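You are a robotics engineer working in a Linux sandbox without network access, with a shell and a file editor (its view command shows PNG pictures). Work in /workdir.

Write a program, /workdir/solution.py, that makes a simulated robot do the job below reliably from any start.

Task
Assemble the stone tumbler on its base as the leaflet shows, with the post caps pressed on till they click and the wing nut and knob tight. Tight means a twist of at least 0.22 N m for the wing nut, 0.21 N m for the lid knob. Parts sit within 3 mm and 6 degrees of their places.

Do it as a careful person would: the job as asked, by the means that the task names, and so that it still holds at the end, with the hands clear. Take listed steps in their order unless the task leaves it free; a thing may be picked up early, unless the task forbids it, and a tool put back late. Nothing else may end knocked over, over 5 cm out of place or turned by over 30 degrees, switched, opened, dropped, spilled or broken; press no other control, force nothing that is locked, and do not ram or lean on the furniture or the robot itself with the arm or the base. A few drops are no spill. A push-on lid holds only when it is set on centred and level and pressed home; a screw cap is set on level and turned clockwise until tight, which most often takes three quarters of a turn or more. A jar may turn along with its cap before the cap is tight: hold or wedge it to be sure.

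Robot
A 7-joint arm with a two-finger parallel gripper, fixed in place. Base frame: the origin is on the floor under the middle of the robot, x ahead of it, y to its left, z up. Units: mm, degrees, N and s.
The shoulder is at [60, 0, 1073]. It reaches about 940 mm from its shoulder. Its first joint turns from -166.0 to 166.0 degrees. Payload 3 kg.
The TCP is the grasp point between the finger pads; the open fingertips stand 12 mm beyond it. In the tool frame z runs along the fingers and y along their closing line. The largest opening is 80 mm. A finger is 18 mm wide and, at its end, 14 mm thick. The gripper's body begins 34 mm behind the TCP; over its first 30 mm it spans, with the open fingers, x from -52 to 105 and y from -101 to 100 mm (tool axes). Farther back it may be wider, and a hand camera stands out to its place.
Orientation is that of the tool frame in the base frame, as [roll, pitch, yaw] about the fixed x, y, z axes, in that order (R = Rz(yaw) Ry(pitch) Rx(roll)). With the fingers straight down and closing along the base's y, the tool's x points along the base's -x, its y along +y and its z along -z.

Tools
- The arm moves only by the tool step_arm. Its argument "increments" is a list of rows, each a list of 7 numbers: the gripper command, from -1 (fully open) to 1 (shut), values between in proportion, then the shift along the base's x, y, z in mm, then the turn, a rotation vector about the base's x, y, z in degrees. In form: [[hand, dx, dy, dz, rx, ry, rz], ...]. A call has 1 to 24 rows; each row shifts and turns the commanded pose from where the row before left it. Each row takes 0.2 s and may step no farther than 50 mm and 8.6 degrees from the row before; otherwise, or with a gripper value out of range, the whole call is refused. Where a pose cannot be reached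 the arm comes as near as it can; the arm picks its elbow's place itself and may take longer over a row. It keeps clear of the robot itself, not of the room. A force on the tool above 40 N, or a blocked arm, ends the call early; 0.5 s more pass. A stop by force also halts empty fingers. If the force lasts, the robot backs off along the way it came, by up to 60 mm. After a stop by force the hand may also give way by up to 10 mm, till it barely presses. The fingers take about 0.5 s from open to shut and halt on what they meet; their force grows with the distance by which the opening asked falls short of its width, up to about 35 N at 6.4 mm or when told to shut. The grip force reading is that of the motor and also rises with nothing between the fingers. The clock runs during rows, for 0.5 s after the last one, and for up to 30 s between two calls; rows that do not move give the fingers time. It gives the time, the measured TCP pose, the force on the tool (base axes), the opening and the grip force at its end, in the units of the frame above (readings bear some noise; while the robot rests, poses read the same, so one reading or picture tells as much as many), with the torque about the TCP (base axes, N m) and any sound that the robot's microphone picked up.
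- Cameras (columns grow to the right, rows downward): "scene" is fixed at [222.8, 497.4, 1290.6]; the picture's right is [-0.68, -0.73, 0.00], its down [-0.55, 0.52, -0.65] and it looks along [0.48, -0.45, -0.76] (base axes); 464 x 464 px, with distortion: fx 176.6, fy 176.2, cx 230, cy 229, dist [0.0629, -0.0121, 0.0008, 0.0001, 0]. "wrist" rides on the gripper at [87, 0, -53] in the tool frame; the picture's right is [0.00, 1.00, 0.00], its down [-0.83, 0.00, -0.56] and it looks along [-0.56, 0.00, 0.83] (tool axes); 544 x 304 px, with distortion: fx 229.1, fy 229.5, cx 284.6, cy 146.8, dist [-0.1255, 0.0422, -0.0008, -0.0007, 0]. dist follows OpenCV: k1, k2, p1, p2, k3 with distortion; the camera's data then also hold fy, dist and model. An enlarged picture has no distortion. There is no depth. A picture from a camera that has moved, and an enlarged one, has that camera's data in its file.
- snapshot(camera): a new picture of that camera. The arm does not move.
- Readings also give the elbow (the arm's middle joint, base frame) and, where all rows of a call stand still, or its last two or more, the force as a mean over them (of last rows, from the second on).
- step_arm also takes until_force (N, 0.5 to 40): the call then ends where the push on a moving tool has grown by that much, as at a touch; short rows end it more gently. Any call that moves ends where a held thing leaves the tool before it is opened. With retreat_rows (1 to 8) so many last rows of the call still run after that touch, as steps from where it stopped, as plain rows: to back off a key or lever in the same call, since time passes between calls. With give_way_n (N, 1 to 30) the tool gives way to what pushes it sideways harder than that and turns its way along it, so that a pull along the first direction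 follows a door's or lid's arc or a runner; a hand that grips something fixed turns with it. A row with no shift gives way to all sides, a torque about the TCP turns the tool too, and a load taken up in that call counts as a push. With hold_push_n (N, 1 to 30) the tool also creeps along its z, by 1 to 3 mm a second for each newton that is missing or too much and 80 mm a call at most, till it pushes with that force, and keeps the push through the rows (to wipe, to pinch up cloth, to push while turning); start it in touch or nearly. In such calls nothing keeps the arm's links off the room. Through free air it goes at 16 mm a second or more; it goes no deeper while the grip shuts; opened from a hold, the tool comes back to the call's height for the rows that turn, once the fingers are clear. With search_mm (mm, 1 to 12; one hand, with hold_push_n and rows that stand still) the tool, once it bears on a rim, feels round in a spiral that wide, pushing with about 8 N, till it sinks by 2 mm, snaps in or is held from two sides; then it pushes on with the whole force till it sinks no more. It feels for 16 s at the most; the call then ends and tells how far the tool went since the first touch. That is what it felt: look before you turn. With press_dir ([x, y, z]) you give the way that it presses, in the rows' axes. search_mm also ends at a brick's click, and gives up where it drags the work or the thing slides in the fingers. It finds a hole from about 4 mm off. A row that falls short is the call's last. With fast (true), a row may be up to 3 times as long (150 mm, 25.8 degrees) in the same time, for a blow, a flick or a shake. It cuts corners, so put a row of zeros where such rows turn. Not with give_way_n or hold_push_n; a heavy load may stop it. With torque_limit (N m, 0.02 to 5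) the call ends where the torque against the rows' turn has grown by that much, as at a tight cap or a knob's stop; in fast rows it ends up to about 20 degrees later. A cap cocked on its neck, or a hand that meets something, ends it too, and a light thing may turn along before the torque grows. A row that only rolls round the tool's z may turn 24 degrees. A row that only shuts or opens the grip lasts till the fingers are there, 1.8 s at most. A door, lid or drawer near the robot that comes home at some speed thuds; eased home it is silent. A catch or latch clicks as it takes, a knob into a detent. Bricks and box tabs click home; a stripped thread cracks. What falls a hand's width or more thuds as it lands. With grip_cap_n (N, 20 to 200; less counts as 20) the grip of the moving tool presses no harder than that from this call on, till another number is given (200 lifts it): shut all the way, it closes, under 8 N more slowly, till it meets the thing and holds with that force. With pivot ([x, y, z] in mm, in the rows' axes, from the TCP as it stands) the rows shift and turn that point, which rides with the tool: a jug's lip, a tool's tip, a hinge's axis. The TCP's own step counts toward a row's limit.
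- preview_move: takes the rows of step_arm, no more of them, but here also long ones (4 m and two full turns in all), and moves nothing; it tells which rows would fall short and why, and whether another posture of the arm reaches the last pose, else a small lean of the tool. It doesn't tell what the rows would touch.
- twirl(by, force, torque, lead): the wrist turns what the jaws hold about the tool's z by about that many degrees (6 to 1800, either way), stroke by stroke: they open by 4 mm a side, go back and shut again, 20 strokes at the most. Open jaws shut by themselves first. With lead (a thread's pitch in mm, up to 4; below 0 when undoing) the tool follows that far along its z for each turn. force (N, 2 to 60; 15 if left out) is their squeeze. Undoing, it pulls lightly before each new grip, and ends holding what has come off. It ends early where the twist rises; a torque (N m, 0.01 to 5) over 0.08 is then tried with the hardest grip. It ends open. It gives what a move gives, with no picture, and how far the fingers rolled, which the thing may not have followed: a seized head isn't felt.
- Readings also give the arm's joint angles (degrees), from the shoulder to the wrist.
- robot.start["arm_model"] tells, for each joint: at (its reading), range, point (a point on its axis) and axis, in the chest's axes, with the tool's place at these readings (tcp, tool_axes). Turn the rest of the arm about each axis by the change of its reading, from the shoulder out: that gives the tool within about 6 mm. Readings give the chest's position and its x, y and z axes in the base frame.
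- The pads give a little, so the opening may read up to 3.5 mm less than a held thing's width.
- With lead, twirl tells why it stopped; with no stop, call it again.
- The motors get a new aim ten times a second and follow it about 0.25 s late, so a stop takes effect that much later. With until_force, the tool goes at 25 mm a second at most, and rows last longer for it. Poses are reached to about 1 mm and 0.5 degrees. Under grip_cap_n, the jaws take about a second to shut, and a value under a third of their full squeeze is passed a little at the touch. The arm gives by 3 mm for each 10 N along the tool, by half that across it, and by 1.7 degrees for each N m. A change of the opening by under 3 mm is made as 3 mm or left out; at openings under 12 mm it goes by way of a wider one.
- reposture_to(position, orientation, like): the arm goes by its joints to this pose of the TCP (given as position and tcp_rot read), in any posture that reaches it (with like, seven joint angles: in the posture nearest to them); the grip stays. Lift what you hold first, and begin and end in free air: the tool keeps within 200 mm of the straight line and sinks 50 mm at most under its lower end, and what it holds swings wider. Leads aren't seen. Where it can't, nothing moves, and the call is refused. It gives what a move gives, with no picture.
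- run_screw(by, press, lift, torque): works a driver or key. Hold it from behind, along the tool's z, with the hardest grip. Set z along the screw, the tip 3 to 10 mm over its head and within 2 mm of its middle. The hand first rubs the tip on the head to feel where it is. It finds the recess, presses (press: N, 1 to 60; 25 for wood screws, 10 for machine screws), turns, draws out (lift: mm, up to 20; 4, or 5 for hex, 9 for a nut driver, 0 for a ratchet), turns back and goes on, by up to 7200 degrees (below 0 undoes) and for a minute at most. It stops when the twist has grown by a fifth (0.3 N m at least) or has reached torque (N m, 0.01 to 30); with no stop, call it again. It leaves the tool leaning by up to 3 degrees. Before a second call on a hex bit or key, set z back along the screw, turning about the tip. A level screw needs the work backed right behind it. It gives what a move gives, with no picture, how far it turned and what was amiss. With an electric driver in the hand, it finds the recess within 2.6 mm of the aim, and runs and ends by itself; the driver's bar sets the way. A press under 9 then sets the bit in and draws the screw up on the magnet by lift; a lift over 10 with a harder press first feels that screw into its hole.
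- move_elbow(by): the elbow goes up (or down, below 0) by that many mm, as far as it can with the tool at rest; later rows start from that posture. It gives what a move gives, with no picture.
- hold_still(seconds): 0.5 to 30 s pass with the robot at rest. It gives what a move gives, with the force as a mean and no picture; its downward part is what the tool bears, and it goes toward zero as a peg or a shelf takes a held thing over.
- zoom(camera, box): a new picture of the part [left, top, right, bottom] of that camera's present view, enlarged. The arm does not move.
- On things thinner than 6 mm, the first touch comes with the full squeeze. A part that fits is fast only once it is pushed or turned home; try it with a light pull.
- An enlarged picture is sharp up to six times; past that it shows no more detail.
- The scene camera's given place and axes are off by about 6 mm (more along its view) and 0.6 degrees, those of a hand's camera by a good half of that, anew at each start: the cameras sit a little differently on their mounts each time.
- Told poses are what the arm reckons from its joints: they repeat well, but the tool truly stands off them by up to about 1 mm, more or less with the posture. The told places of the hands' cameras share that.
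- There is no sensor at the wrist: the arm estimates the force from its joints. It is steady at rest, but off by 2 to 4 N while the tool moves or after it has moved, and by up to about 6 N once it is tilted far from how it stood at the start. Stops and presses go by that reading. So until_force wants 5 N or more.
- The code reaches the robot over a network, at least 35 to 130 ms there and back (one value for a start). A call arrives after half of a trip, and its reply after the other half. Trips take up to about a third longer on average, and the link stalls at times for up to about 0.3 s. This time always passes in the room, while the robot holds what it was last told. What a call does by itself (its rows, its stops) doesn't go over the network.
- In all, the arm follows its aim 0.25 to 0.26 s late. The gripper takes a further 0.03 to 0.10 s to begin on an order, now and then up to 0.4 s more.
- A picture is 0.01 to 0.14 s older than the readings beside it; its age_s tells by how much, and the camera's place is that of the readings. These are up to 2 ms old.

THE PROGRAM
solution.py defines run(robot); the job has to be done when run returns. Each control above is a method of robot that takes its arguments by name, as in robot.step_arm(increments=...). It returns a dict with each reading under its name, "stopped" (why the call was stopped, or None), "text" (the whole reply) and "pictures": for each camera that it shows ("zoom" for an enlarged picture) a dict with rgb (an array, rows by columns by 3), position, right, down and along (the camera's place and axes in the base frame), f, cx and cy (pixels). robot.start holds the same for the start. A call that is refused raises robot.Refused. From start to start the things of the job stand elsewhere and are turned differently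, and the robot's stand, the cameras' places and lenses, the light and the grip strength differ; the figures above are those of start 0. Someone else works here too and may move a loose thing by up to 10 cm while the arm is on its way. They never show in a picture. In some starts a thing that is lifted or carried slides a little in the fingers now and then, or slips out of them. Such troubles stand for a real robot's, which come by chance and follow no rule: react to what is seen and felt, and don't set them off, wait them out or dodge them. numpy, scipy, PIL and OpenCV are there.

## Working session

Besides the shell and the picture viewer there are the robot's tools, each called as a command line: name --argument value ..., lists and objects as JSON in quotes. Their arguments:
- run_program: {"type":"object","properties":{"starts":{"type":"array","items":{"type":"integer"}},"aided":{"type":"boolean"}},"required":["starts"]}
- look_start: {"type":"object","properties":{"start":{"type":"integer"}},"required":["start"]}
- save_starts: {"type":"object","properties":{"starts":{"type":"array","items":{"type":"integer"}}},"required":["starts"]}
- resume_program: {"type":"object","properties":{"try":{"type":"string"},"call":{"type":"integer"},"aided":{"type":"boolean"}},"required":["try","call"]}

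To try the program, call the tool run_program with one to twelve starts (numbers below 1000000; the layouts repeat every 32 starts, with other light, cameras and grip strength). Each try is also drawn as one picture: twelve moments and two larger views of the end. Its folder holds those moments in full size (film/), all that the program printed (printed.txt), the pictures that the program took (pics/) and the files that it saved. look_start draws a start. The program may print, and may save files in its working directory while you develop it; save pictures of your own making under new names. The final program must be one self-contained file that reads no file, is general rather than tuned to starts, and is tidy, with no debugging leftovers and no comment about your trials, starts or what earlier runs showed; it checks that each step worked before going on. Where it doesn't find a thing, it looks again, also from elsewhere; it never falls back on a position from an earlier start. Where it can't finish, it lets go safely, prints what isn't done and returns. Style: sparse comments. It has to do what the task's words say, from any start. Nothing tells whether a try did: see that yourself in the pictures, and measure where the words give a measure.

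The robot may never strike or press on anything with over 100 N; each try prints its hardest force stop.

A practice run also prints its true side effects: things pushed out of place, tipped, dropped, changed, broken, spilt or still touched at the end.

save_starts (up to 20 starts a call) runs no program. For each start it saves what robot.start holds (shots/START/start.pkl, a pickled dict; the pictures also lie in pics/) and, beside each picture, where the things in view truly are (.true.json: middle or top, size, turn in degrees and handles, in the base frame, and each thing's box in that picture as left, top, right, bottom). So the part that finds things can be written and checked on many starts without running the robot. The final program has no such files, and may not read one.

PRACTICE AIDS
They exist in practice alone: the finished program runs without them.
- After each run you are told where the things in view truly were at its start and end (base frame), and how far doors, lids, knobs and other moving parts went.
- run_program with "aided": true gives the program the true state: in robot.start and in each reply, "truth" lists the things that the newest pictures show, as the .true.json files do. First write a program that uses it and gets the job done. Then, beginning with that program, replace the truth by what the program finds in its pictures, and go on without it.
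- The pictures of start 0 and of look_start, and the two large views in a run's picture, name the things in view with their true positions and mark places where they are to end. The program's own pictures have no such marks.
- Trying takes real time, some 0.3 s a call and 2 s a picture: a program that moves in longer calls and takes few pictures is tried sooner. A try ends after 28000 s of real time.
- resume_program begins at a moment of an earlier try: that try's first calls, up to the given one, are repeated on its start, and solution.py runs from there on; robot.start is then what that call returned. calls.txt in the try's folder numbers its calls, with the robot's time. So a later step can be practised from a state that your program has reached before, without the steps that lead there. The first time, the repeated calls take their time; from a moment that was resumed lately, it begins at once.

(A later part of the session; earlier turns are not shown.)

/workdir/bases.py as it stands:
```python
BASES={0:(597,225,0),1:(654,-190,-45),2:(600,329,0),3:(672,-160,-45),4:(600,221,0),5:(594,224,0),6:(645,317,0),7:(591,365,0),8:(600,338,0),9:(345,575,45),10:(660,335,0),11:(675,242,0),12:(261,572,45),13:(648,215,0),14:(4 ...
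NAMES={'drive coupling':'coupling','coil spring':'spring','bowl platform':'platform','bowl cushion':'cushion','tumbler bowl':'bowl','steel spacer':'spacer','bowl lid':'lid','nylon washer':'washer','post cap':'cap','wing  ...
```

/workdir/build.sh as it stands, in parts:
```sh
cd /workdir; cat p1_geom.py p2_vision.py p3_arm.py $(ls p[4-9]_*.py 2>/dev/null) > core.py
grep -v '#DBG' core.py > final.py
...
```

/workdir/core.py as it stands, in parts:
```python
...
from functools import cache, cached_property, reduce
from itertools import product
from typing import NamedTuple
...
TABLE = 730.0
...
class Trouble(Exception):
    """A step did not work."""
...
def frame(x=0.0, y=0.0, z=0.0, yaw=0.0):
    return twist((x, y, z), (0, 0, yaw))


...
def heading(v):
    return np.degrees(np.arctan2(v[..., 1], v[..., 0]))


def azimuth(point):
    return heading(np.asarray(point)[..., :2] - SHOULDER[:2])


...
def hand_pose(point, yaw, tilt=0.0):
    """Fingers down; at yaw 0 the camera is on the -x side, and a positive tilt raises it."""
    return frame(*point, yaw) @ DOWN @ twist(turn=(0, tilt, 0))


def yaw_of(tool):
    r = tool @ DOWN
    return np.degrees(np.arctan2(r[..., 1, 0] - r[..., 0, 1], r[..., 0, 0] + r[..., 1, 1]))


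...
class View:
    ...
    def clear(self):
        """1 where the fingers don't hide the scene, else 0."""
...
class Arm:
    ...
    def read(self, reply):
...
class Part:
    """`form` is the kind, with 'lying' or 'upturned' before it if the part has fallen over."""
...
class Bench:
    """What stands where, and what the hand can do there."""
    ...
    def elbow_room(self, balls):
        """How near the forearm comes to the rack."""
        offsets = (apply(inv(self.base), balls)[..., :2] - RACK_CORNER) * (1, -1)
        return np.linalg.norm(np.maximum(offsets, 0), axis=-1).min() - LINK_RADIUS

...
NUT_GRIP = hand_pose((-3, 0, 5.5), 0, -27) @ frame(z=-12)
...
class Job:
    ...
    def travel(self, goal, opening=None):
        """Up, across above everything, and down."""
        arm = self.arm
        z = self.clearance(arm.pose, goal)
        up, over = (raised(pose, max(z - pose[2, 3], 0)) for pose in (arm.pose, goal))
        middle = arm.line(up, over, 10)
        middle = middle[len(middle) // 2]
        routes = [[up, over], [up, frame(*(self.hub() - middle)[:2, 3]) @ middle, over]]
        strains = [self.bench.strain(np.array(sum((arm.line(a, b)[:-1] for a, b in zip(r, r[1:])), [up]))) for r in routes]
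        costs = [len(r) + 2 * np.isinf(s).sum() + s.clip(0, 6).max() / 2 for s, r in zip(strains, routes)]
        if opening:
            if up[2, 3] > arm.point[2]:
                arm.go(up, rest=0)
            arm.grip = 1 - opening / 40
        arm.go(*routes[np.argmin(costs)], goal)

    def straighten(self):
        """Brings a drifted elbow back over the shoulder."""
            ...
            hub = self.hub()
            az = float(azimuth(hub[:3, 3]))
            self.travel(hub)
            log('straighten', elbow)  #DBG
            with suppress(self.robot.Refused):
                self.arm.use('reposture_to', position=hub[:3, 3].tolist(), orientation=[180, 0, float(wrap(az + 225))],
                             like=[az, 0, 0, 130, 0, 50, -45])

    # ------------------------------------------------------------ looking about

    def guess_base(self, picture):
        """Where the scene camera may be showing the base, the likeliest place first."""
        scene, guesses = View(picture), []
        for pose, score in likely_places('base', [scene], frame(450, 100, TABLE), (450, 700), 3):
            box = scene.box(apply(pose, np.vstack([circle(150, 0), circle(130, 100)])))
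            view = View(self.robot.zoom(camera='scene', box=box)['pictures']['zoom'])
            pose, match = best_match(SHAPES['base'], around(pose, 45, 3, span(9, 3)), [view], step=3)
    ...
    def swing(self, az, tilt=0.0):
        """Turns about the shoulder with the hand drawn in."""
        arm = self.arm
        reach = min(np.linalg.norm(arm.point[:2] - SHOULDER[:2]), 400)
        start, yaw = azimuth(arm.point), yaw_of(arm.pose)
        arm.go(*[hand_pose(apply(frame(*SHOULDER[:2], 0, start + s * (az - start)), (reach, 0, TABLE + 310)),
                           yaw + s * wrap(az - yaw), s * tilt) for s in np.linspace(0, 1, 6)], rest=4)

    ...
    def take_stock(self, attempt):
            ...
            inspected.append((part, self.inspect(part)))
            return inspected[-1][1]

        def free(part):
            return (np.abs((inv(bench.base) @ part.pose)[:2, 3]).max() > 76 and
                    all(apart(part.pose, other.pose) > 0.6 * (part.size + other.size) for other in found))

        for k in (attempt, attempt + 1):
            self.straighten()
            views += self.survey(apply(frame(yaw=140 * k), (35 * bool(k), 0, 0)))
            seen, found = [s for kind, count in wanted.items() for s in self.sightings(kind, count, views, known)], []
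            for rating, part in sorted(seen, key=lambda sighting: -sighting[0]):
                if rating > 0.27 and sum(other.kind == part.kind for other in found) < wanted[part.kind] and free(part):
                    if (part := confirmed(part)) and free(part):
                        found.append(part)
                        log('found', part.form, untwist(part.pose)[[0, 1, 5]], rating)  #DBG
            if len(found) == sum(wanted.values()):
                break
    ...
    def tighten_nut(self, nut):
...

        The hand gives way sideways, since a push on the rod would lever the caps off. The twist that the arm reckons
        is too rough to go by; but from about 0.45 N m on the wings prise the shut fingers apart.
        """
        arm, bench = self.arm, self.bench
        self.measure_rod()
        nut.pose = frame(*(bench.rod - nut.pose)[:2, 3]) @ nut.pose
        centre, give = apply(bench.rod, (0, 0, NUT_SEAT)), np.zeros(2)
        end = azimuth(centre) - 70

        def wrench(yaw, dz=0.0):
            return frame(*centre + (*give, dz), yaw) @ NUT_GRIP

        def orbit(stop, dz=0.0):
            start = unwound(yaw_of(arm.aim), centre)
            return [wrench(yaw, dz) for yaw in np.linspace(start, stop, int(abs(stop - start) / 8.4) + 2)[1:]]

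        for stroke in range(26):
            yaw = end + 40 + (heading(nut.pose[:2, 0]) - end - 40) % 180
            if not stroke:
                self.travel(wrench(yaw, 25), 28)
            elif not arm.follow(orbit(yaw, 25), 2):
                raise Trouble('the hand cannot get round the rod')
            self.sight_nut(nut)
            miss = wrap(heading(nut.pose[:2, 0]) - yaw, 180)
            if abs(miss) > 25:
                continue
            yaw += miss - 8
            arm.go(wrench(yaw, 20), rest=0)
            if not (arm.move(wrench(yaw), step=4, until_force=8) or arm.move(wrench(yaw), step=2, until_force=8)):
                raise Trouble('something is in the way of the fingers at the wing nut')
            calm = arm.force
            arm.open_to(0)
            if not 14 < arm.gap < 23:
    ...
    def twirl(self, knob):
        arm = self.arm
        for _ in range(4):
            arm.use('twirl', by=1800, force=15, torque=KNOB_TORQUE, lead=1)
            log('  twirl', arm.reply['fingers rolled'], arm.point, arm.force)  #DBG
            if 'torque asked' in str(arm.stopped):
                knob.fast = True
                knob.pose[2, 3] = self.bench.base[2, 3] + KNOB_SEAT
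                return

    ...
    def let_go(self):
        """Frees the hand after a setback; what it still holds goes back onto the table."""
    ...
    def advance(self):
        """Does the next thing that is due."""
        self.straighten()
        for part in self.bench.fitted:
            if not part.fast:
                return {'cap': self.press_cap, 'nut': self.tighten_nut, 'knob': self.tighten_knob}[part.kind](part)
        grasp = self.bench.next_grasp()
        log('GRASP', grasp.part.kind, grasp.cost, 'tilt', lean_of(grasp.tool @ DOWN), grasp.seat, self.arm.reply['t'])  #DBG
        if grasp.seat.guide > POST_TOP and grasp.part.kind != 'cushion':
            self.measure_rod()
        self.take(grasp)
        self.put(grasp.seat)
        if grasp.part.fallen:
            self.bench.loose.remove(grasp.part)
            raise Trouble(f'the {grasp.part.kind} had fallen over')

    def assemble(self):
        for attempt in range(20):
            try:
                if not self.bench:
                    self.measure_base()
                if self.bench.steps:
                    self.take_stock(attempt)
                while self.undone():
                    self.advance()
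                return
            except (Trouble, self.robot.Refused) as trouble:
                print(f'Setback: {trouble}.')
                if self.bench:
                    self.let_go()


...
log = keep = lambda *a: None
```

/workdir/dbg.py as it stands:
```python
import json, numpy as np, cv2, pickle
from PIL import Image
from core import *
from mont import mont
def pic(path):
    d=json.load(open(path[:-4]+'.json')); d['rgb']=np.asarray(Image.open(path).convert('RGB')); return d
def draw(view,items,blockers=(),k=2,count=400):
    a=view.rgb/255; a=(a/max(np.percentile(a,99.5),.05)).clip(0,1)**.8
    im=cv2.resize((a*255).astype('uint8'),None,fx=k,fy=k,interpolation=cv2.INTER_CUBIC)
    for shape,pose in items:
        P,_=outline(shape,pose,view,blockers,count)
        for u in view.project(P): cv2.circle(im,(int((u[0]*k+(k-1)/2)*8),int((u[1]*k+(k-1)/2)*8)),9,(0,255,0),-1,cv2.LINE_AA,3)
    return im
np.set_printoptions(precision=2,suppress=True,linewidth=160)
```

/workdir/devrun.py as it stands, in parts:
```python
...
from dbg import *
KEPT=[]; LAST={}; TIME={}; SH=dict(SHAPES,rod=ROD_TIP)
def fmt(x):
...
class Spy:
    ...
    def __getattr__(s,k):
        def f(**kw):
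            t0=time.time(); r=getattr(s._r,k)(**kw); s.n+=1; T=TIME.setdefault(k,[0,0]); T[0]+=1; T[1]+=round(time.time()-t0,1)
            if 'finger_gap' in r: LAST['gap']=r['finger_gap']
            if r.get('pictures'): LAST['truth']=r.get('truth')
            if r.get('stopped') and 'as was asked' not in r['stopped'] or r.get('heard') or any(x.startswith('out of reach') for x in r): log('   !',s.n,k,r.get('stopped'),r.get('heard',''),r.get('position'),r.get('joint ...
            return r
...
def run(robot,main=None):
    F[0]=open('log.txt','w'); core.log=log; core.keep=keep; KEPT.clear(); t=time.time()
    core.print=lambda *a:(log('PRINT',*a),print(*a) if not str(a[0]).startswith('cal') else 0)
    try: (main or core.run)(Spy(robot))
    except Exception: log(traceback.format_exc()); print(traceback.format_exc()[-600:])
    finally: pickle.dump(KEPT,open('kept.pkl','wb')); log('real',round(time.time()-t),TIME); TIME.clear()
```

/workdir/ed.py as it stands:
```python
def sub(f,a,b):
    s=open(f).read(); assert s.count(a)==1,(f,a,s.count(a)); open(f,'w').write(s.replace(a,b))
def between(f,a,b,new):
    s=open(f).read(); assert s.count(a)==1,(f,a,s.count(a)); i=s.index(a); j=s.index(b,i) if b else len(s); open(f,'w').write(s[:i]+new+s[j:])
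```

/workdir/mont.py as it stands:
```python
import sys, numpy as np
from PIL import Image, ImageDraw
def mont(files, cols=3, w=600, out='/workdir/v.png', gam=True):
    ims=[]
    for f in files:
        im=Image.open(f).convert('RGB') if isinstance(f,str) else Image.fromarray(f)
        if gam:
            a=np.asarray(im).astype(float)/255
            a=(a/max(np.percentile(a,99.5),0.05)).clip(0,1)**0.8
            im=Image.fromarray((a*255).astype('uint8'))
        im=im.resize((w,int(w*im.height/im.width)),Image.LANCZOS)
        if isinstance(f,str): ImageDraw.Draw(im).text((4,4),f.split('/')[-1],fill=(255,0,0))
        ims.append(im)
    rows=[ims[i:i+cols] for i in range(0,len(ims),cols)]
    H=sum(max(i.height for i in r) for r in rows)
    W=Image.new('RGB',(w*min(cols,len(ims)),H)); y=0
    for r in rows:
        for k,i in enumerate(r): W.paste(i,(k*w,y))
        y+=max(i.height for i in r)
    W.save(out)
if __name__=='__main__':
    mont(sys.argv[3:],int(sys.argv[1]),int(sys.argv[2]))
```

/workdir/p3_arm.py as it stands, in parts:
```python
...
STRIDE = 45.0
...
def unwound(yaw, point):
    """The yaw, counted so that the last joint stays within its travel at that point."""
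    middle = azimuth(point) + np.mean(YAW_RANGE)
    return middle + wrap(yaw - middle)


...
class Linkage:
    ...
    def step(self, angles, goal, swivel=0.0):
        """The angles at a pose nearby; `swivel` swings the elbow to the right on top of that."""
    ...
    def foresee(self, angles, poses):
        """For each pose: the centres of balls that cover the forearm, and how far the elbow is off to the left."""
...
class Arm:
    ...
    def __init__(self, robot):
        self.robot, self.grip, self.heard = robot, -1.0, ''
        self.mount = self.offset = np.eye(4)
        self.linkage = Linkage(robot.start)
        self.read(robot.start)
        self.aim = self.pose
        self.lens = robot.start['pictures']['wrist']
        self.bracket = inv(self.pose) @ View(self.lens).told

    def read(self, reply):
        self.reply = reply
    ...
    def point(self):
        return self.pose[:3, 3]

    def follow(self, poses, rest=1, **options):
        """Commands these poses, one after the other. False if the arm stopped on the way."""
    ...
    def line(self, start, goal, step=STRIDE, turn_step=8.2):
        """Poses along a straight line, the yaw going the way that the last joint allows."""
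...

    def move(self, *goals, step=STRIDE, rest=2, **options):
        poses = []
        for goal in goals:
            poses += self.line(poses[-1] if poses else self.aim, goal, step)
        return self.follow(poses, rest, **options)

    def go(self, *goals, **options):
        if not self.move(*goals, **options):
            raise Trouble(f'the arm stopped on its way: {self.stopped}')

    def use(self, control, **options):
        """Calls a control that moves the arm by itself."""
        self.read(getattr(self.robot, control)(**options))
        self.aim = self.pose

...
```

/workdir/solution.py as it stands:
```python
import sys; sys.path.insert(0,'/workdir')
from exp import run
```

```bash
cd /workdir && python3 - <<'E'
from ed import *
between('p6_job.py','''        if opening:
            if up[2, 3] > arm.point[2]:''','''    # ------------------------------------------------------------ looking about''','''        route = [*routes[np.argmin(costs)], goal]
        if self.elbow_cost(arm.angles, route) > 1:
            arm.go(up)
            self.swing_elbow(route)
        if opening:
            if up[2, 3] > arm.aim[2, 3]:
                arm.go(up, rest=0)
            arm.grip = 1 - opening / 40
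        arm.go(*route)

    def elbow_cost(self, angles, route):
        """Above 1 if, along the route, the forearm would pass close to the rack or the elbow end up far aside."""
        balls, offsets = self.arm.linkage.foresee(angles, self.arm.path(*route))
        return (max(45 - self.bench.elbow_room(balls), 0) / 12) ** 2 + max(offsets[-1] / 65, offsets[-1] / -140) ** 2

    def swing_elbow(self, route):
        """Puts the elbow where it suits the route best, in steps that leave the hand nearly at rest."""
        arm, swings = self.arm, [[]]
        for way in (8, -8):
            steps = list(accumulate([way] * 16, lambda angles, by: arm.linkage.step(angles, arm.pose, by), initial=arm.angles))
            swings += [steps[4:n:4] + [steps[n]] for n in range(2, 17, 2)]
        swing = min(swings, key=lambda s: self.elbow_cost(s[-1] if s else arm.angles, route) + 0.15 * len(s))
        position, orientation = arm.reply['position'], arm.reply['tcp_rot']
        before = self.elbow_cost(arm.angles, route)  #DBG
        with suppress(self.robot.Refused):
            for angles in swing:
                arm.use('reposture_to', position=position, orientation=orientation, like=angles.tolist())
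        log('  swing', len(swing), before, self.elbow_cost(arm.angles, route), np.round(swing[-1:]), np.round(arm.angles))  #DBG

''')
sub('p1_geom.py','from itertools import product','from itertools import accumulate, product')
between('p3_arm.py','''    def move(self''','''    def go(self''','''    def path(self, *goals, step=STRIDE):
        poses = []
        for goal in goals:
            poses += self.line(poses[-1] if poses else self.aim, goal, step)
        return poses

    def move(self, *goals, step=STRIDE, rest=2, **options):
        return self.follow(self.path(*goals, step=step), rest, **options)

''')
sub('p3_arm.py','''                self.aim = self.pose
                return False
''','''                self.aim = self.pose
                if 'blocked' in self.stopped:
                    raise Trouble('the arm is blocked')
                return False
''')
sub('p6_job.py','''            self.straighten()
            views +=''','''            views +=''')
sub('p6_job.py','''        self.straighten()
        for part in self.bench.fitted''','''        for part in self.bench.fitted''')
sub('p6_job.py','''SHOULDER[:2]), 400)''','''SHOULDER[:2]), 350)''')
sub('p6_job.py','end = azimuth(centre) - 70','end = azimuth(centre) - 5')
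sub('p6_job.py','yaw = end + 40 + (heading(nut.pose[:2, 0]) - end - 40) % 180','yaw = end + 27 + (heading(nut.pose[:2, 0]) - end - 27) % 180')
sub('p6_job.py','if abs(miss) > 25:','if abs(miss) > 25 or yaw + miss > end + 214:')
sub('p6_job.py','''        arm = self.arm
        if self.load and arm.gap > 2.5:
''','''        arm = self.arm
        if 'blocked' in str(arm.stopped):
            arm.use('move_elbow', by=300)
        if self.load and arm.gap > 2.5:
''')
sub('p6_job.py','''                if self.bench:
                    self.let_go()
''','''                with suppress(Trouble, self.robot.Refused):
                    if self.bench:
                        self.let_go()
''')
sub('devrun.py','''            if r.get('pictures')''','''            if 'joint angles' in r: TRACE.append((s.n,k,r['t'],r['joint angles'],r['position']))
            if r.get('pictures')''')
sub('devrun.py','KEPT=[];','TRACE=[]; KEPT=[];')
sub('devrun.py','KEPT.clear();','KEPT.clear(); TRACE.clear();')
sub('devrun.py',"finally: ","finally: pickle.dump(TRACE,open('trace.pkl','wb')); ")
E
sh build.sh
cat > exp.py <<'E'
import core, devrun, pickle, copy
from core import *
from devrun import log, keep
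def main(robot):
    job=Job(robot); a=job.arm; b=job.bench=Bench(frame(698,125,730,0)); b.loose=[Part('platform',frame(761,-60,730,127))]
    def el(tag):
        balls,off=a.linkage.foresee(a.angles,[a.pose])
        log(tag,f"t={a.reply['t']:.0f} yaw={unwound(yaw_of(a.pose),a.point)-azimuth(a.point):.0f} off={off[0]:.0f} room={b.elbow_room(balls):.0f} j={np.round(a.angles)} {a.stopped or ''}")
    job.swing(10); el('swing')
    for g in (hand_pose((420,-100,900),170,-20),hand_pose((540,354,850),-50,0),hand_pose((698,125,950),190,0),hand_pose((540,354,850),36,20),hand_pose((450,0,900),-90,0),hand_pose((540,354,850),200,0)):
        job.travel(g,80); el('at')
    c=np.array((698,125,890.)); az=azimuth(c); w=lambda y,dz=0: frame(*c+(0,0,dz),az+y)@NUT_GRIP
    job.travel(w(202,25)); el('start')
    for k in range(2):
        for y in range(200,-5,-41):
            a.follow([w(y-d) for d in np.arange(1,6)*8.2],2); el('  fwd')
        a.follow([w(y,25) for y in np.arange(-5,210,8.2)],2); el('back')
def run(robot): devrun.run(robot,main)
E
```

```text
(no output)
```

run_program --starts '[15]'

```text
start 15: the program ran to its end; ended at 98 s after 34 calls; force stops 0; side effects: none; picture: runs/045_start15/film.png
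truly, at the start (base frame, mm): drive coupling middle [562.0, 130.0, 746.0], turned -93.0 degrees; coil spring middle [824.0, 138.0, 747.0], turned 52.0 degrees; coil spring middle [567.0, 33.0, 747.0], turned -64.0 degrees; coil spring middle [794.0, 192.0, 747.0], turned 158.0 degrees; coil spring middle [572.0, -51.0, 747.0], turned -15.0 degrees; bowl platform middle [761.0, -60.0, 794.0], turned 127.0 degrees; bowl cushion middle [491.0, 97.0, 735.0], turned 68.0 degrees; tumbler bowl middle [776.0, 326.0, 767.0], turned -174.0 degrees; steel spacer middle [623.0, -85.0, 735.0], turned 166.0 degrees; bowl lid middle [540.0, 354.0, 744.0], turned 51.0 degrees; nylon washer middle [623.0, 2.0, 735.0], turned 160.0 degrees; post cap middle [670.0, 334.0, 740.0], turned -5.0 degrees; post cap middle [506.0, 157.0, 740.0], turned 176.0 degrees; post cap middle [479.0, -143.0, 740.0], turned -147.0 degrees; post cap middle [537.0, -4.0, 740.0], turned 93.0 degrees; wing nut middle [547.0, -175.0, 739.0], turned 77.0 degrees
truly, at the end (base frame, mm): drive coupling middle [562.0, 130.0, 746.0], turned -93.0 degrees; coil spring middle [824.0, 138.0, 747.0], turned 52.0 degrees; coil spring middle [567.0, 33.0, 747.0], turned -64.0 degrees; coil spring middle [794.0, 192.0, 747.0], turned 158.0 degrees; coil spring middle [572.0, -51.0, 747.0], turned -15.0 degrees; bowl platform middle [761.0, -60.0, 794.0], turned 127.0 degrees; bowl cushion middle [491.0, 97.0, 735.0], turned 68.0 degrees; tumbler bowl middle [776.0, 326.0, 767.0], turned -174.0 degrees; steel spacer middle [623.0, -85.0, 735.0], turned 166.0 degrees; bowl lid middle [540.0, 354.0, 744.0], turned 51.0 degrees; nylon washer middle [623.0, 2.0, 735.0], turned 160.0 degrees; post cap middle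 [506.0, 157.0, 740.0], turned 176.0 degrees; post cap middle [479.0, -143.0, 740.0], turned -147.0 degrees; post cap middle [537.0, -4.0, 740.0], turned 93.0 degrees; wing nut middle [547.0, -175.0, 739.0], turned 77.0 degrees; lid knob middle [615.0, -189.0, 739.0], turned 29.0 degrees
```

```bash
cd /workdir && cat runs/045*/log.txt | cut -c1-230
```

```text
swing t=3 yaw=-0 off=-18 room=166 j=[ 15. -34.  -5. 156.  -3.  58.   3.] 
at t=10 yaw=185 off=-53 room=323 j=[  64.  -10.  -80.  146.  -14.   56. -174.] 
  swing 4 38.21 0.36 [[ -24.   -2.    9.  147.   -2.   55. -184.]] [ -15.   -2.    0.  147.   -2.   55. -184.]
at t=27 yaw=-86 off=-27 room=42 j=[ 23.  27.  14. 117. -10.  37.  93.] 
at t=37 yaw=179 off=-94 room=270 j=[ -31.   35.   49.  101.  -31.   58. -160.] 
at t=44 yaw=-0 off=-57 room=91 j=[ 14.  39.  26.  98. -17.  68.  11.] 
at t=50 yaw=-90 off=9 room=205 j=[-11.  -8.  12. 158.   4.  30.  88.] 
at t=60 yaw=164 off=-80 room=64 j=[   1.   33.   36.  116.  -30.   41. -144.] 
start t=63 yaw=202 off=-49 room=280 j=[  -5.   50.   31.   68.  -29.   96. -187.] 
  fwd t=65 yaw=159 off=-49 room=325 j=[ -10.   51.   29.   70.  -12.   89. -153.] 
  fwd t=67 yaw=119 off=-57 room=336 j=[ -17.   42.   28.   88.    4.   70. -124.] 
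  fwd t=69 yaw=78 off=-53 room=304 j=[-19.  31.  27. 108.  20.  43. -98.] 
  fwd t=72 yaw=37 off=-39 room=246 j=[-10.  24.  21. 120.  29.  17. -66.] 
  fwd t=74 yaw=-5 off=29 room=170 j=[ 29.  24. -16. 125.  18.   6.  -7.] 
back t=81 yaw=208 off=-42 room=267 j=[  -2.   48.   26.   70.  -27.   94. -194.] 
  fwd t=83 yaw=159 off=-39 room=309 j=[  -7.   49.   23.   70.   -7.   89. -156.] 
  fwd t=85 yaw=119 off=-44 room=326 j=[ -13.   40.   22.   88.    9.   70. -127.] 
  fwd t=87 yaw=78 off=-37 room=297 j=[ -12.   30.   19.  107.   26.   45. -102.] 
  fwd t=89 yaw=37 off=-26 room=240 j=[ -3.  24.  15. 120.  35.  19. -70.] 
  fwd t=91 yaw=-5 off=33 room=166 j=[ 32.  24. -18. 125.  24.   6. -12.] 
back t=98 yaw=208 off=-33 room=259 j=[   2.   46.   20.   70.  -24.   92. -196.] 
real 38 {'step_arm': [30, 34.29999999999999], 'reposture_to': [4, 2.6]}
```

```bash
cd /workdir; cat > exp.py <<'E'
import core, devrun, pickle, copy
from core import *
from devrun import log, keep
def main(robot):
    job=Job(robot); a=job.arm; b=job.bench=Bench(frame(698,125,730,0)); b.loose=[Part('platform',frame(761,-60,730,127))]
    def el(tag):
        balls,off=a.linkage.foresee(a.angles,[a.pose])
        log(tag,f"t={a.reply['t']:.0f} off={off[0]:.0f} room={b.elbow_room(balls):.0f} j={np.round(a.angles)} p={a.point} {a.stopped or ''}")
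    job.swing(10); el('swing')
    for g in (hand_pose((650,125,1000),10,0),hand_pose((420,0,1000),10,0)):
      job.travel(g); el('at'); q=a.angles; p,o=a.reply['position'],a.reply['tcp_rot']
      for way in (8,8,8,-8,-8,-8,-8,-8):
        for _ in range(4): q=a.linkage.step(q,a.pose,way)
        a.use('reposture_to',position=p,orientation=o,like=q.tolist()); log('  asked',np.round(q)); el('  got')
def run(robot): devrun.run(robot,main)
E
```

```text
(no output)
```

run_program --starts '[15]' --aided true

```text
start 15: the program ran to its end; ended at 37 s after 22 calls; force stops 0; side effects: none; picture: runs/046_start15/film.png
truly, at the start (base frame, mm): drive coupling middle [562.0, 130.0, 746.0], turned -93.0 degrees; coil spring middle [824.0, 138.0, 747.0], turned 52.0 degrees; coil spring middle [567.0, 33.0, 747.0], turned -64.0 degrees; coil spring middle [794.0, 192.0, 747.0], turned 158.0 degrees; coil spring middle [572.0, -51.0, 747.0], turned -15.0 degrees; bowl platform middle [761.0, -60.0, 794.0], turned 127.0 degrees; bowl cushion middle [491.0, 97.0, 735.0], turned 68.0 degrees; tumbler bowl middle [776.0, 326.0, 767.0], turned -174.0 degrees; steel spacer middle [623.0, -85.0, 735.0], turned 166.0 degrees; bowl lid middle [540.0, 354.0, 744.0], turned 51.0 degrees; nylon washer middle [623.0, 2.0, 735.0], turned 160.0 degrees; post cap middle [670.0, 334.0, 740.0], turned -5.0 degrees; post cap middle [506.0, 157.0, 740.0], turned 176.0 degrees; post cap middle [479.0, -143.0, 740.0], turned -147.0 degrees; post cap middle [537.0, -4.0, 740.0], turned 93.0 degrees; wing nut middle [547.0, -175.0, 739.0], turned 77.0 degrees
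truly, at the end (base frame, mm): drive coupling middle [562.0, 130.0, 746.0], turned -93.0 degrees; coil spring middle [824.0, 138.0, 747.0], turned 52.0 degrees; coil spring middle [567.0, 33.0, 747.0], turned -64.0 degrees; coil spring middle [794.0, 192.0, 747.0], turned 158.0 degrees; coil spring middle [572.0, -51.0, 747.0], turned -15.0 degrees; bowl platform middle [761.0, -60.0, 794.0], turned 127.0 degrees; bowl cushion middle [491.0, 97.0, 735.0], turned 68.0 degrees; tumbler bowl middle [776.0, 326.0, 767.0], turned -174.0 degrees; steel spacer middle [623.0, -85.0, 735.0], turned 166.0 degrees; bowl lid middle [540.0, 354.0, 744.0], turned 51.0 degrees; nylon washer middle [623.0, 2.0, 735.0], turned 160.0 degrees; post cap middle [670.0, 334.0, 740.0], turned -5.0 degrees; post cap middle [506.0, 157.0, 740.0], turned 176.0 degrees; post cap middle [479.0, -143.0, 740.0], turned -147.0 degrees; post cap middle [537.0, -4.0, 740.0], turned 93.0 degrees; wing nut middle [547.0, -175.0, 739.0], turned 77.0 degrees
```

```bash
cd /workdir && cat runs/046*/log.txt | cut -c1-130
```

```text
swing t=4 off=-17 room=165 j=[ 15. -34.  -5. 156.  -3.  58.   3.] p=[ 404.4   60.7 1039.5] 
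at t=7 off=4 room=192 j=[ 16.  14.  -4. 112.   1.  55.   2.] p=[649.9 124.7 999.8] 
  asked [ -6.  14.  19. 112.  -6.  55.   6.]
  got t=8 off=-18 room=204 j=[ -4.  14.  17. 112.  -5.  55.   6.] p=[649.9 124.5 999.7] 
  asked [-26.  17.  41. 111. -14.  56.  11.]
  got t=10 off=-48 room=216 j=[-26.  17.  40. 111. -14.  56.  12.] p=[649.7 124.8 999.8] 
  asked [-43.  26.  61. 111. -27.  59.  20.]
  got t=11 off=-86 room=234 j=[-41.  24.  58. 111. -24.  59.  18.] p=[ 650.   124.8 1000.2] 
  asked [-26.  18.  41. 111. -14.  56.  12.]
  got t=12 off=-47 room=216 j=[-25.  17.  40. 111. -14.  56.  11.] p=[ 650.   124.7 1000.1] 
  asked [ -5.  14.  19. 112.  -6.  55.   6.]
  got t=14 off=-19 room=203 j=[ -5.  14.  18. 112.  -6.  55.   6.] p=[649.7 125.5 999.5] 
  asked [ 16.  14.  -4. 112.   1.  55.   2.]
  got t=15 off=3 room=192 j=[ 15.  14.  -3. 112.   1.  55.   2.] p=[649.8 125.  999.7] 
  asked [ 37.  15. -26. 112.   8.  55.  -3.]
  got t=17 off=30 room=176 j=[ 38.  15. -28. 112.   8.  55.  -3.] p=[ 649.7  125.2 1000. ] 
  asked [ 57.  20. -48. 111.  17.  57.  -9.]
  got t=18 off=56 room=161 j=[ 54.  19. -45. 111.  15.  56.  -8.] p=[649.9 125.1 999.9] 
  swing 2 1.11 0.02 [[ 12.  14.  -0. 112.  -0.  55.   2.]] [ 12.  14.  -0. 112.  -0.  55.   2.]
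at t=26 off=-17 room=210 j=[  6. -28.  -6. 158.  -4.  50.  -7.] p=[419.9   1.  999.6] 
  asked [ 25. -31. -26. 158. -16.  51.   3.]
  got t=27 off=-73 room=225 j=[ 23. -30. -24. 158. -15.  51.   2.] p=[419.7   0.7 999.2] 
  asked [ 43. -37. -44. 157. -30.  56.  13.]
  got t=29 off=-139 room=244 j=[ 41. -36. -42. 157. -29.  55.  12.] p=[420.1   0.8 999. ] 
  asked [ 58. -49. -58. 155. -45.  65.  25.]
  got t=30 off=-207 room=264 j=[ 55. -46. -55. 155. -42.  63.  22.] p=[419.8   1.  999.3] 
  asked [ 43. -37. -44. 157. -30.  56.  13.]
  got t=31 off=-139 room=244 j=[ 41. -36. -42. 157. -29.  55.  12.] p=[419.8   0.9 999.4] 
  asked [ 25. -31. -26. 158. -16.  51.   2.]
  got t=32 off=-73 room=225 j=[ 23. -30. -24. 158. -15.  51.   2.] p=[419.8   0.7 999.9] 
  asked [  6. -28.  -6. 158.  -4.  50.  -7.]
  got t=34 off=-17 room=210 j=[  6. -28.  -6. 158.  -4.  50.  -7.] p=[420.1   1.1 999.5] 
  asked [-13. -29.  14. 158.   9.  50. -17.]
  got t=35 off=41 room=193 j=[-13. -29.  14. 158.   9.  50. -17.] p=[420.    1.1 999.4] 
  asked [-32. -33.  33. 157.  22.  53. -27.]
  got t=37 off=102 room=173 j=[-31. -32.  32. 157.  21.  53. -26.] p=[420.    1.1 999.8] 
real 15 {'step_arm': [4, 4.0], 'reposture_to': [18, 10.2]}
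```

```bash
cd /workdir && printf "import sys; sys.path.insert(0,'/workdir')\nfrom devrun import run\n" > solution.py && cat > rep.py <<'E'
import sys,re,glob,pickle
from core import *
d=sorted(glob.glob(f'runs/{sys.argv[1]}*'))[-1]; L=open(d+'/log.txt').read().split('\n')
print(' | '.join(re.sub(r'GRASP (\S+) (\S+) tilt (\d+)\S* \S+@(\[.*\])( TABLE)? (\d+).*',lambda m:f"{m[1]} c{float(m[2]):.0f} t{m[3]}{'->T' if m[5] else ''} @{m[6]}",l) for l in L if l.startswith('GRASP')))
bad=[f'{i}:{l[:150]}' for i,l in enumerate(L) if ('   !' in l and 'snap' not in l and 'torque asked' not in l) or l.startswith(('PRINT','Trace','real')) or 'search' in l]
print('\n'.join(bad[:25])); print('snaps',sum('   !' in l and 'snap' in l for l in L),'swings',[' '.join(l.split()[1:4]) for l in L if l.startswith('  swing')])
print('nut',[l.split()[1] for l in L if l.startswith('  nut')]); T=[l for l in L if l.startswith('    turn')]; print('\n'.join(T[-6:]))
print('slid',[l.split()[1] for l in L if l.startswith('  slid')]); print('seated',[l.split()[-1] for l in L if l.startswith('  seated')])
print('touch',[' '.join(l.split()[1:2]) for l in L if l.startswith('  touch')]); print([l for l in L if 'twirl' in l and '!' not in l])
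E
```

```text
(no output)
```

run_program --starts '[1]' --aided true

```text
start 1: the program ran to its end; ended at 2114 s after 1261 calls; force stops 0; side effects: none; picture: runs/047_start1/film.png
truly, at the start (base frame, mm): drive coupling middle [561.0, -58.0, 746.0], turned 56.0 degrees; coil spring middle [438.0, -260.0, 747.0], turned -131.0 degrees; coil spring middle [737.0, -41.0, 747.0], turned -151.0 degrees; coil spring middle [457.0, -125.0, 747.0], turned -142.0 degrees; coil spring middle [751.0, -301.0, 747.0], turned -147.0 degrees; bowl platform middle [543.0, -413.0, 794.0], turned 66.0 degrees; bowl cushion middle [359.0, -351.0, 735.0], turned 156.0 degrees; tumbler bowl middle [830.0, -176.0, 767.0], turned 46.0 degrees; steel spacer middle [298.0, -288.0, 735.0], turned -144.0 degrees; bowl lid middle [765.0, 97.0, 744.0], turned 36.0 degrees; nylon washer middle [508.0, -102.0, 735.0], turned 176.0 degrees; post cap middle [467.0, -295.0, 740.0], turned 174.0 degrees; post cap middle [434.0, -163.0, 740.0], turned -76.0 degrees; post cap middle [650.0, -316.0, 740.0], turned 55.0 degrees; post cap middle [598.0, -308.0, 740.0], turned 120.0 degrees; wing nut middle [314.0, -208.0, 739.0], turned 11.0 degrees
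truly, at the end (base frame, mm): coil spring middle [653.0, -264.0, 797.0], turned -131.0 degrees; coil spring middle [583.0, -193.0, 797.0], turned -152.0 degrees; bowl platform middle [653.0, -193.0, 878.0], turned 45.0 degrees; bowl cushion middle [653.0, -193.0, 864.0], turned 155.0 degrees; tumbler bowl middle [830.0, -176.0, 767.0], turned 46.0 degrees; steel spacer middle [298.0, -288.0, 735.0], turned -144.0 degrees; bowl lid middle [765.0, 97.0, 744.0], turned 36.0 degrees; nylon washer middle [508.0, -102.0, 735.0], turned 176.0 degrees; post cap middle [723.0, -193.0, 829.0], turned -176.0 degrees; post cap middle [653.0, -122.0, 829.0], turned -17.0 degrees; post cap middle [582.0, -193.0, 829.0], turned 103.0 degrees; post cap middle [653.0, -264.0, 829.0], turned 120.0 degrees; wing nut middle [314.0, -208.0, 739.0], turned 11.0 degrees; lid knob middle [364.0, -230.0, 739.0], turned 135.0 degrees
Setback: the cushion is not on its place.
Setback: the cushion is nowhere to be seen.
Setback: the cushion is nowhere to be seen.
Setback: the cushion is nowhere to be seen.
Setback: the cushion is nowhere to be seen.
Setback: the cushion is nowhere to be seen.
Setback: the cushion is nowhere to be seen.
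Setback: the cushion is nowhere to be seen.
Setback: there is no room to grip the cushion.
Setback: the cushion is nowhere to be seen.
Setback: the cushion is nowhere to be seen.
Setback: there is no room to grip the cushion.
Setback: the cushion is nowhere to be seen.
Setback: the cushion is nowhere to be seen.
Setback: the cushion is nowhere to be seen.
Setback: the cushion is nowhere to be seen.
Setback: the cushion is nowhere to be seen.
Setback: there is no room to grip the cushion.
Setback: the cushion is nowhere to be seen.
Setback: the cushion is nowhere to be seen.
Not done: fit the cushion; fit the bowl; fit the spacer; fit the nut; fit the lid; fit the washer; fit the knob.
```

```bash
cd /workdir && python3 rep.py 047
```

```text
coupling c0 t0 @71 | spring c1 t0 @131 | spring c1 t6 @162 | spring c1 t6 @198 | spring c1 t0 @238 | cap c3 t6->T @272 | platform c0 t0 @299 | cap c2 t12 @336 | cap c1 t6 @371 | cap c1 t6 @412 | cap c1 t6 @449 | cushion c2 t6 @488
228:PRINT Setback: the cushion is not on its place.
245:PRINT Setback: the cushion is nowhere to be seen.
258:PRINT Setback: the cushion is nowhere to be seen.
272:PRINT Setback: the cushion is nowhere to be seen.
285:PRINT Setback: the cushion is nowhere to be seen.
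299:PRINT Setback: the cushion is nowhere to be seen.
312:PRINT Setback: the cushion is nowhere to be seen.
326:PRINT Setback: the cushion is nowhere to be seen.
334:PRINT Setback: there is no room to grip the cushion.
348:PRINT Setback: the cushion is nowhere to be seen.
361:PRINT Setback: the cushion is nowhere to be seen.
369:PRINT Setback: there is no room to grip the cushion.
383:PRINT Setback: the cushion is nowhere to be seen.
396:PRINT Setback: the cushion is nowhere to be seen.
410:PRINT Setback: the cushion is nowhere to be seen.
423:PRINT Setback: the cushion is nowhere to be seen.
437:PRINT Setback: the cushion is nowhere to be seen.
451:PRINT Setback: there is no room to grip the cushion.
465:PRINT Setback: the cushion is nowhere to be seen.
479:PRINT Setback: the cushion is nowhere to be seen.
480:PRINT Not done: fit the cushion; fit the bowl; fit the spacer; fit the nut; fit the lid; fit the washer; fit the knob.
481:real 1241 {'zoom': [73, 38.69999999999998], 'step_arm': [873, 802.0999999999909], 'snapshot': [297, 149.79999999999995], 'reposture_to': [18, 10.2]}
snaps 4 swings ['2 1.06 0.06', '2 1.02 0.06', '2 1.06 0.07', '2 1.26 0.09', '2 1.11 0.05', '2 1.09 0.08', '2 1.13 0.06', '2 1.04 0.10', '2 1.04 0.05']
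nut []

slid ['0.02', '0.18', '0.17', '0.06', '0.23', '0.03', '0.41', '0.30', '0.04', '0.09', '0.05', '0.51']
seated ['0.92', '0.87', '0.89', '0.87', '0.86', '0.66', '0.98', '0.93', '0.99', '0.97', '0.00', '0.01', '0.01', '0.03']
touch ['2.90', '3.30', '2.80', '2.70', '4.50', '4.40', '6.80', '14.70', '4.60']
[]
```

```bash
cd /workdir && sed -n '208,228p' runs/047_start1/log.txt | cut -c1-170; ls runs/047_start1/*cushion*; python3 mont.py 3 420 $(ls runs/047_start1/*cushion* | head -6); grep -h -A14 'GRASP cushion' runs/04[23]*/log.txt runs/03[67]*/log.txt | grep -E 'GRASP cushion|put|seated|gap|touch'; sed -n 108,215p p5_plan.py
```

```text
   ! 263 step_arm None snap [652.3, -122.2, 835.7] [-32.3, 33.1, 22.4, 111.2, -24.4, 43.9, -29.1] []
  press 835.73 [-6.4  0.4 12.3] snap
  seated [ 1.  1. -2.  0.] 0.97
   # 53 [([653.0, -122.0, 829.0], 0)]
GRASP cushion 2.27 tilt 6.00 cushion@[0 0] 488.60
  sight cushion [ 0.59  0.03 -0.  ] 0.87 0.82 0.79
   # 54 [([359.0, -351.0, 735.0], 0)]
  sight cushion [ 0.09 -0.35 -0.  ] 0.87 0.97 0.85
   # 55 [([359.0, -351.0, 735.0], 0)]
  crossing [0.34 0.01]
  gap 47.50 [-0.31 -0.29  0.02]
  held [-0.    0.48 -0.91  0.   -0.    0.  ] 0.69 0.37
   # 56 [([360.0, -352.0, 735.0], 0)]
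  held [-0.   -0.01 -1.01  0.   -0.    0.  ] 0.60 0.37
   # 57 [([654.0, -193.0, 970.0], 0)]
  slid 0.51
  put cushion@[0 0] lift 79.07 at [ 0.61  0.51 78.5   0.    0.   -0.  ] [ 0.4   0.68 -0.1 ]
  seated [-2.  2.  2.  0.] 0.00
   # 58 [([653.0, -193.0, 864.0], 18)]
  seated [-2. -2.  0.  0.] 0.01
   # 59 [([653.0, -193.0, 864.0], 18)]
runs/047_start1/d054_table_cushion.jpg
runs/047_start1/d055_table_cushion.jpg
runs/047_start1/d056_held_cushion.jpg
runs/047_start1/d057_held_cushion.jpg
runs/047_start1/d058_seat_cushion.jpg
runs/047_start1/d059_seat_cushion.jpg
runs/047_start1/d060_seat_cushion.jpg
runs/047_start1/d061_seat_cushion.jpg
GRASP cushion 3.15 tilt 12.00 cushion@[0 0] 639.00
  gap 47.30 [ 1.14 -1.48  1.01]
  put cushion@[0 0] lift 77.96 at [-0.18  0.54 78.38  0.   -0.   -0.  ] [1.66 0.93 0.04]
  seated [-1.  1.  2.  0.] 0.89
GRASP cushion 2.16 tilt 6.00 cushion@[0 0] 662.10
  gap 47.20 [-0.2   0.64 -1.37]
  put cushion@[0 0] lift 79.04 at [ 0.16  0.06 78.6  -0.09 -0.03  0.01] [-0.24  1.92 -0.39]
  seated [1. 0. 0. 0.] 0.88
GRASP cushion 1.99 tilt 0.00 cushion@[0 0] 506.40
  gap 49.00 [-0.99 -2.83 -0.74]
  put cushion@[0 0] lift 79.89 at [-0.13 -0.09 79.5   0.   -0.   -0.1 ] [-0.85 -2.3  -0.64]
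  seated [-1.  0.  2. -0.] 0.84
    at: tuple = (0, 0)
    slide: float = 0.0
    tilt: float = None


STEPS = [[Seat('spring', 50, POST_TOP, at) for at in POSTS] + [Seat('coupling', 50, SHAFT_TOP)],
         [Seat('platform', 84.3, POST_TOP)],
         [Seat('cap', 89, POST_TOP, at) for at in POSTS],
         [Seat('cushion', 88.6, slide=90)], [Seat('bowl', 98.8)],
         [Seat('spacer', 139, slide=40)], [Seat('nut', 154.5, slide=24)],
         [Seat('lid', 168)], [Seat('washer', 196)], [Seat('knob', 210)]]


class Hold(NamedTuple):
    """The pads meet the part at `level`, `depth` beyond the TCP; the fingertips stay above `floor`."""
    width: float
    level: float
    depth: float = 8.0
    cost: float = 0.0
    yaws: tuple = tuple(range(0, 360, 10))
    floor: float = 0.0
    aside: float = 0.0
    best_tilt: float = 0.0
    tilt_cost: float = 1.0

    @property
    def opening(self):
        return max(self.width + 9, 20)

    def tool(self, tilt, side=0.0):
        tool = hand_pose((0, side, self.level), 0, tilt) @ frame(z=-self.depth)
        return raised(tool, max(self.floor + 2 - apply(tool, FINGERTIPS)[:, 2].min(), 0))

    @cache
    def ways(self):
        """The tool's poses in the part's frame (tilts by yaws) and the tilts' costs."""
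        ways = list(product(TILTS, {self.aside, -self.aside}))
        return (np.array([TURNS @ self.tool(tilt, side) for tilt, side in ways]),
                np.array([self.cost + self.tilt_cost * ((tilt - self.best_tilt) / 16) ** 2 for tilt, _ in ways]))


FINGERTIPS = [(10, 0, 12.2), (-10, 0, 12.2)]
ROLLS = {(45, -30): 0, (-30, 45): 1, (37, -30): 3, (-21, 47): 4, (0, 0): 12, (25, 25): 13, (-20, -20): 13}
TILTS = (-30, -20, -12, -6, 0, 6, 12, 18, 25, 32, 40)
YAWS = np.arange(0, 360, 10)
TURNS = np.array([frame(yaw=yaw) for yaw in YAWS])
FLATS = (0, 90, 180, 270)
BESIDE_WINGS = tuple((side + d) % 360 for side in (0, 180) for d in range(-30, 31, 10))
HOLDS = {
    'spring': [Hold(18, 25, 3, tilt_cost=0.5), Hold(18, 32, 3, 1.5, tilt_cost=0.5)],
    'coupling': [Hold(27.7, 25, 3, 0, FLATS, tilt_cost=0.5), Hold(27.7, 31, 5, 1.5, FLATS, tilt_cost=0.5)],
    'platform': [Hold(5.6, 102, 3, tilt_cost=0.5)],
    'cap': [Hold(17.5, 11, 5), Hold(17.5, 16, 5, 1.5), Hold(17.5, 17, 8, 5)],
    'cushion': [Hold(54, 5), Hold(54, 9, cost=4)],
    'bowl': [Hold(4, 64, 3, aside=71.6, best_tilt=30, tilt_cost=0.2)],
    'spacer': [Hold(27.5, 5), Hold(27.5, 9, cost=4)],
    'nut': [Hold(19, 6, yaws=BESIDE_WINGS), Hold(19, 11, 8, 4, BESIDE_WINGS), Hold(43, 10, 5, 6, (90, 270))],
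    'lid': [Hold(35.6, 16, floor=10), Hold(35.6, 24, cost=3)],
    'washer': [Hold(23.5, 5), Hold(23.5, 9, cost=4)],
    'knob': [Hold(30.8, 6), Hold(30.8, 12, cost=4)],
}
AWKWARD = 7.0


def fitting_turns(seat):
    """Indices of the yaws at which the part goes onto its seat."""
    return np.flatnonzero(YAWS % (90 if seat.guide and LOOKS[seat.kind].period == 90 else 10) == 0)


class Part:
    """`form` is the kind, with 'lying' or 'upturned' before it if the part has fallen over."""

    def __init__(self, form, pose):
        self.form, self.kind, self.pose, self.shape = form, form.split()[-1], pose, SHAPES[form]
        self.size, self.height = np.hypot(*self.shape.skin(6)[:, :2].T).max(), self.shape.skin(6)[:, 2].max()
        self.barred, self.moves, self.seat = [], 0, None
        self.fast, self.fallen = self.kind not in ('cap', 'nut', 'knob'), form != self.kind

    def shunned(self, tools):
        """Extra costs for coming at the part in a way that has failed before."""
        return sum(6 * (np.abs(tools[:, :3, :3] - tool[:3, :3]).max((1, 2)) < 0.4) for tool in self.barred)

    def bounds(self, pose, margin):
        return apply(pose, np.vstack([circle(self.size + margin, z) for z in (-margin / 2, self.height + margin / 2)]))


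class Grasp(NamedTuple):
    cost: float
    part: Part = None
    hold: Hold = None
    tool: np.ndarray = None
    seat: Seat = None


def cheapest(grasps):
    return min(grasps, key=lambda grasp: grasp.cost, default=Grasp(np.inf))


class Bench:
    """What stands where, and what the hand can do there."""

    def __init__(self, base):
        self.base = self.rod = base
        self.loose, self.fitted = [], []
        self.steps = [list(step) for step in STEPS]
        self.shelf = Terrain([(SHELF_POST, base)], base)

    def strain(self, tools):
```

View /workdir/v.png

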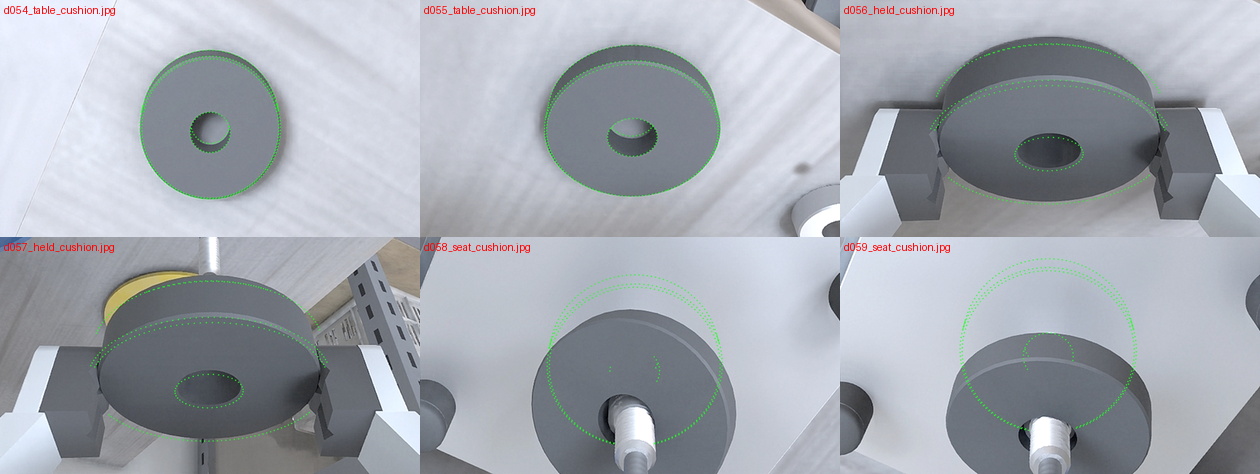

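```bash
cd /workdir
grep -n "def around" -A6 p*.py; grep -n "def best_match" -A22 p2_vision.py; head -12 runs/047_start1/log.txt | cut -c1-200; grep -n "cal" p4_find.py p2_vision.py | grep DBG; sed -n '276,290p' runs/047_start1/calls.txt
```

```text
p4_find.py:88:def around(pose, reach, step, yaws=(0,), lifts=(0,)):
p4_find.py-89-    return [pose @ frame(x, y, z, yaw) for x in span(reach, step) for y in span(reach, step)
p4_find.py-90-            for z in lifts for yaw in yaws]
p4_find.py-91-
p4_find.py-92-
p4_find.py-93-def colour_match(kind, pose, views, blockers=()):
p4_find.py-94-    look = LOOKS[kind]
108:def best_match(shape, poses, views, blockers=(), step=1.0):
109-    """The pose whose outline lies best on the pictures' edges; the poses lie about `step` mm apart."""
110-    poses = np.array(poses)
111-    middle = poses[len(poses) // 2]
112-    scores, total = np.zeros(len(poses)), 1
113-    for view in views:
114-        points, tangents = outline(shape, middle, view, blockers, 200)
115-        if len(points) < 10:
116-            continue
117-        field = edge_field(view.tones, 0.45 * step * view.scale(points.mean(0)))
118-        field = cv2.merge([field.real, field.imag])
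119-        ends = [apply(inv(middle), p) for p in (points, points + 0.1 * tangents)]
120-        a, b = (view.project(p @ poses[:, :3, :3].transpose(0, 2, 1) + poses[:, None, :3, 3]) for p in ends)
121-        t, f = unit(b - a), sample(field, a)
122-        agree = f[..., 0] * (t[..., 1] ** 2 - t[..., 0] ** 2) - 2 * f[..., 1] * t[..., 0] * t[..., 1]
123-        scores += (agree * view.within(a)).sum(1)
124-        total += len(points)
125-    return poses[scores.argmax()], scores.max() / total
126-
127-
128-def edge_candidates(view, points, tangents, reach):
129-    """Edges across each outline point: their offsets (px), their strengths, and the outline's normals."""
130-    uv = view.project(points)
guess [ 653.95 -192.24  730.      0.      0.     44.31] 0.15 0.37
guess [ 582.61 -258.81  730.      0.      0.     42.92] 0.06 0.13
guess [ 596.61 -147.29  730.      0.      0.     72.46] 0.03 0.12
wrist [ 653.95 -192.24  730.      0.      0.     44.31] 0.44
cal [  -0.96   -2.18   -2.61   -0.06   -0.06    0.38  652.67 -191.91  729.92  -45.18] 1.34 0.57 []
cal [  -0.97   -1.85   -2.99   -0.04   -0.06    0.41  652.68 -191.91  730.35  -45.22] 1.45 0.59 [ 0.52  0.66 -0.07  0.2   0.62  0.12]
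found cap [ 432.7  -161.91  -45.22] 0.84
found washer [ 508.06 -101.21  -45.22] 0.84
found cap [ 466.67 -293.74  -45.22] 0.81
found knob [ 364.39 -227.95  -45.22] 0.80
found cap [ 598.33 -305.73  -45.22] 0.79
found cap [ 650.44 -315.65  -45.22] 0.75
p4_find.py:176:        log('cal', result.x, np.abs(result.fun).max(), np.sqrt((result.fun ** 2).mean()), offsets(mount).ravel())  #DBG
276 505.9 s step_arm
277 506.9 s step_arm
278 508.8 s step_arm
279 508.9 s zoom
280 514.0 s step_arm
281 514.1 s zoom
282 515.9 s step_arm
283 516.9 s step_arm
284 517.9 s step_arm
285 518.9 s step_arm
286 524.3 s step_arm
287 525.5 s step_arm
288 527.3 s step_arm
289 527.4 s zoom
290 531.7 s step_arm
```

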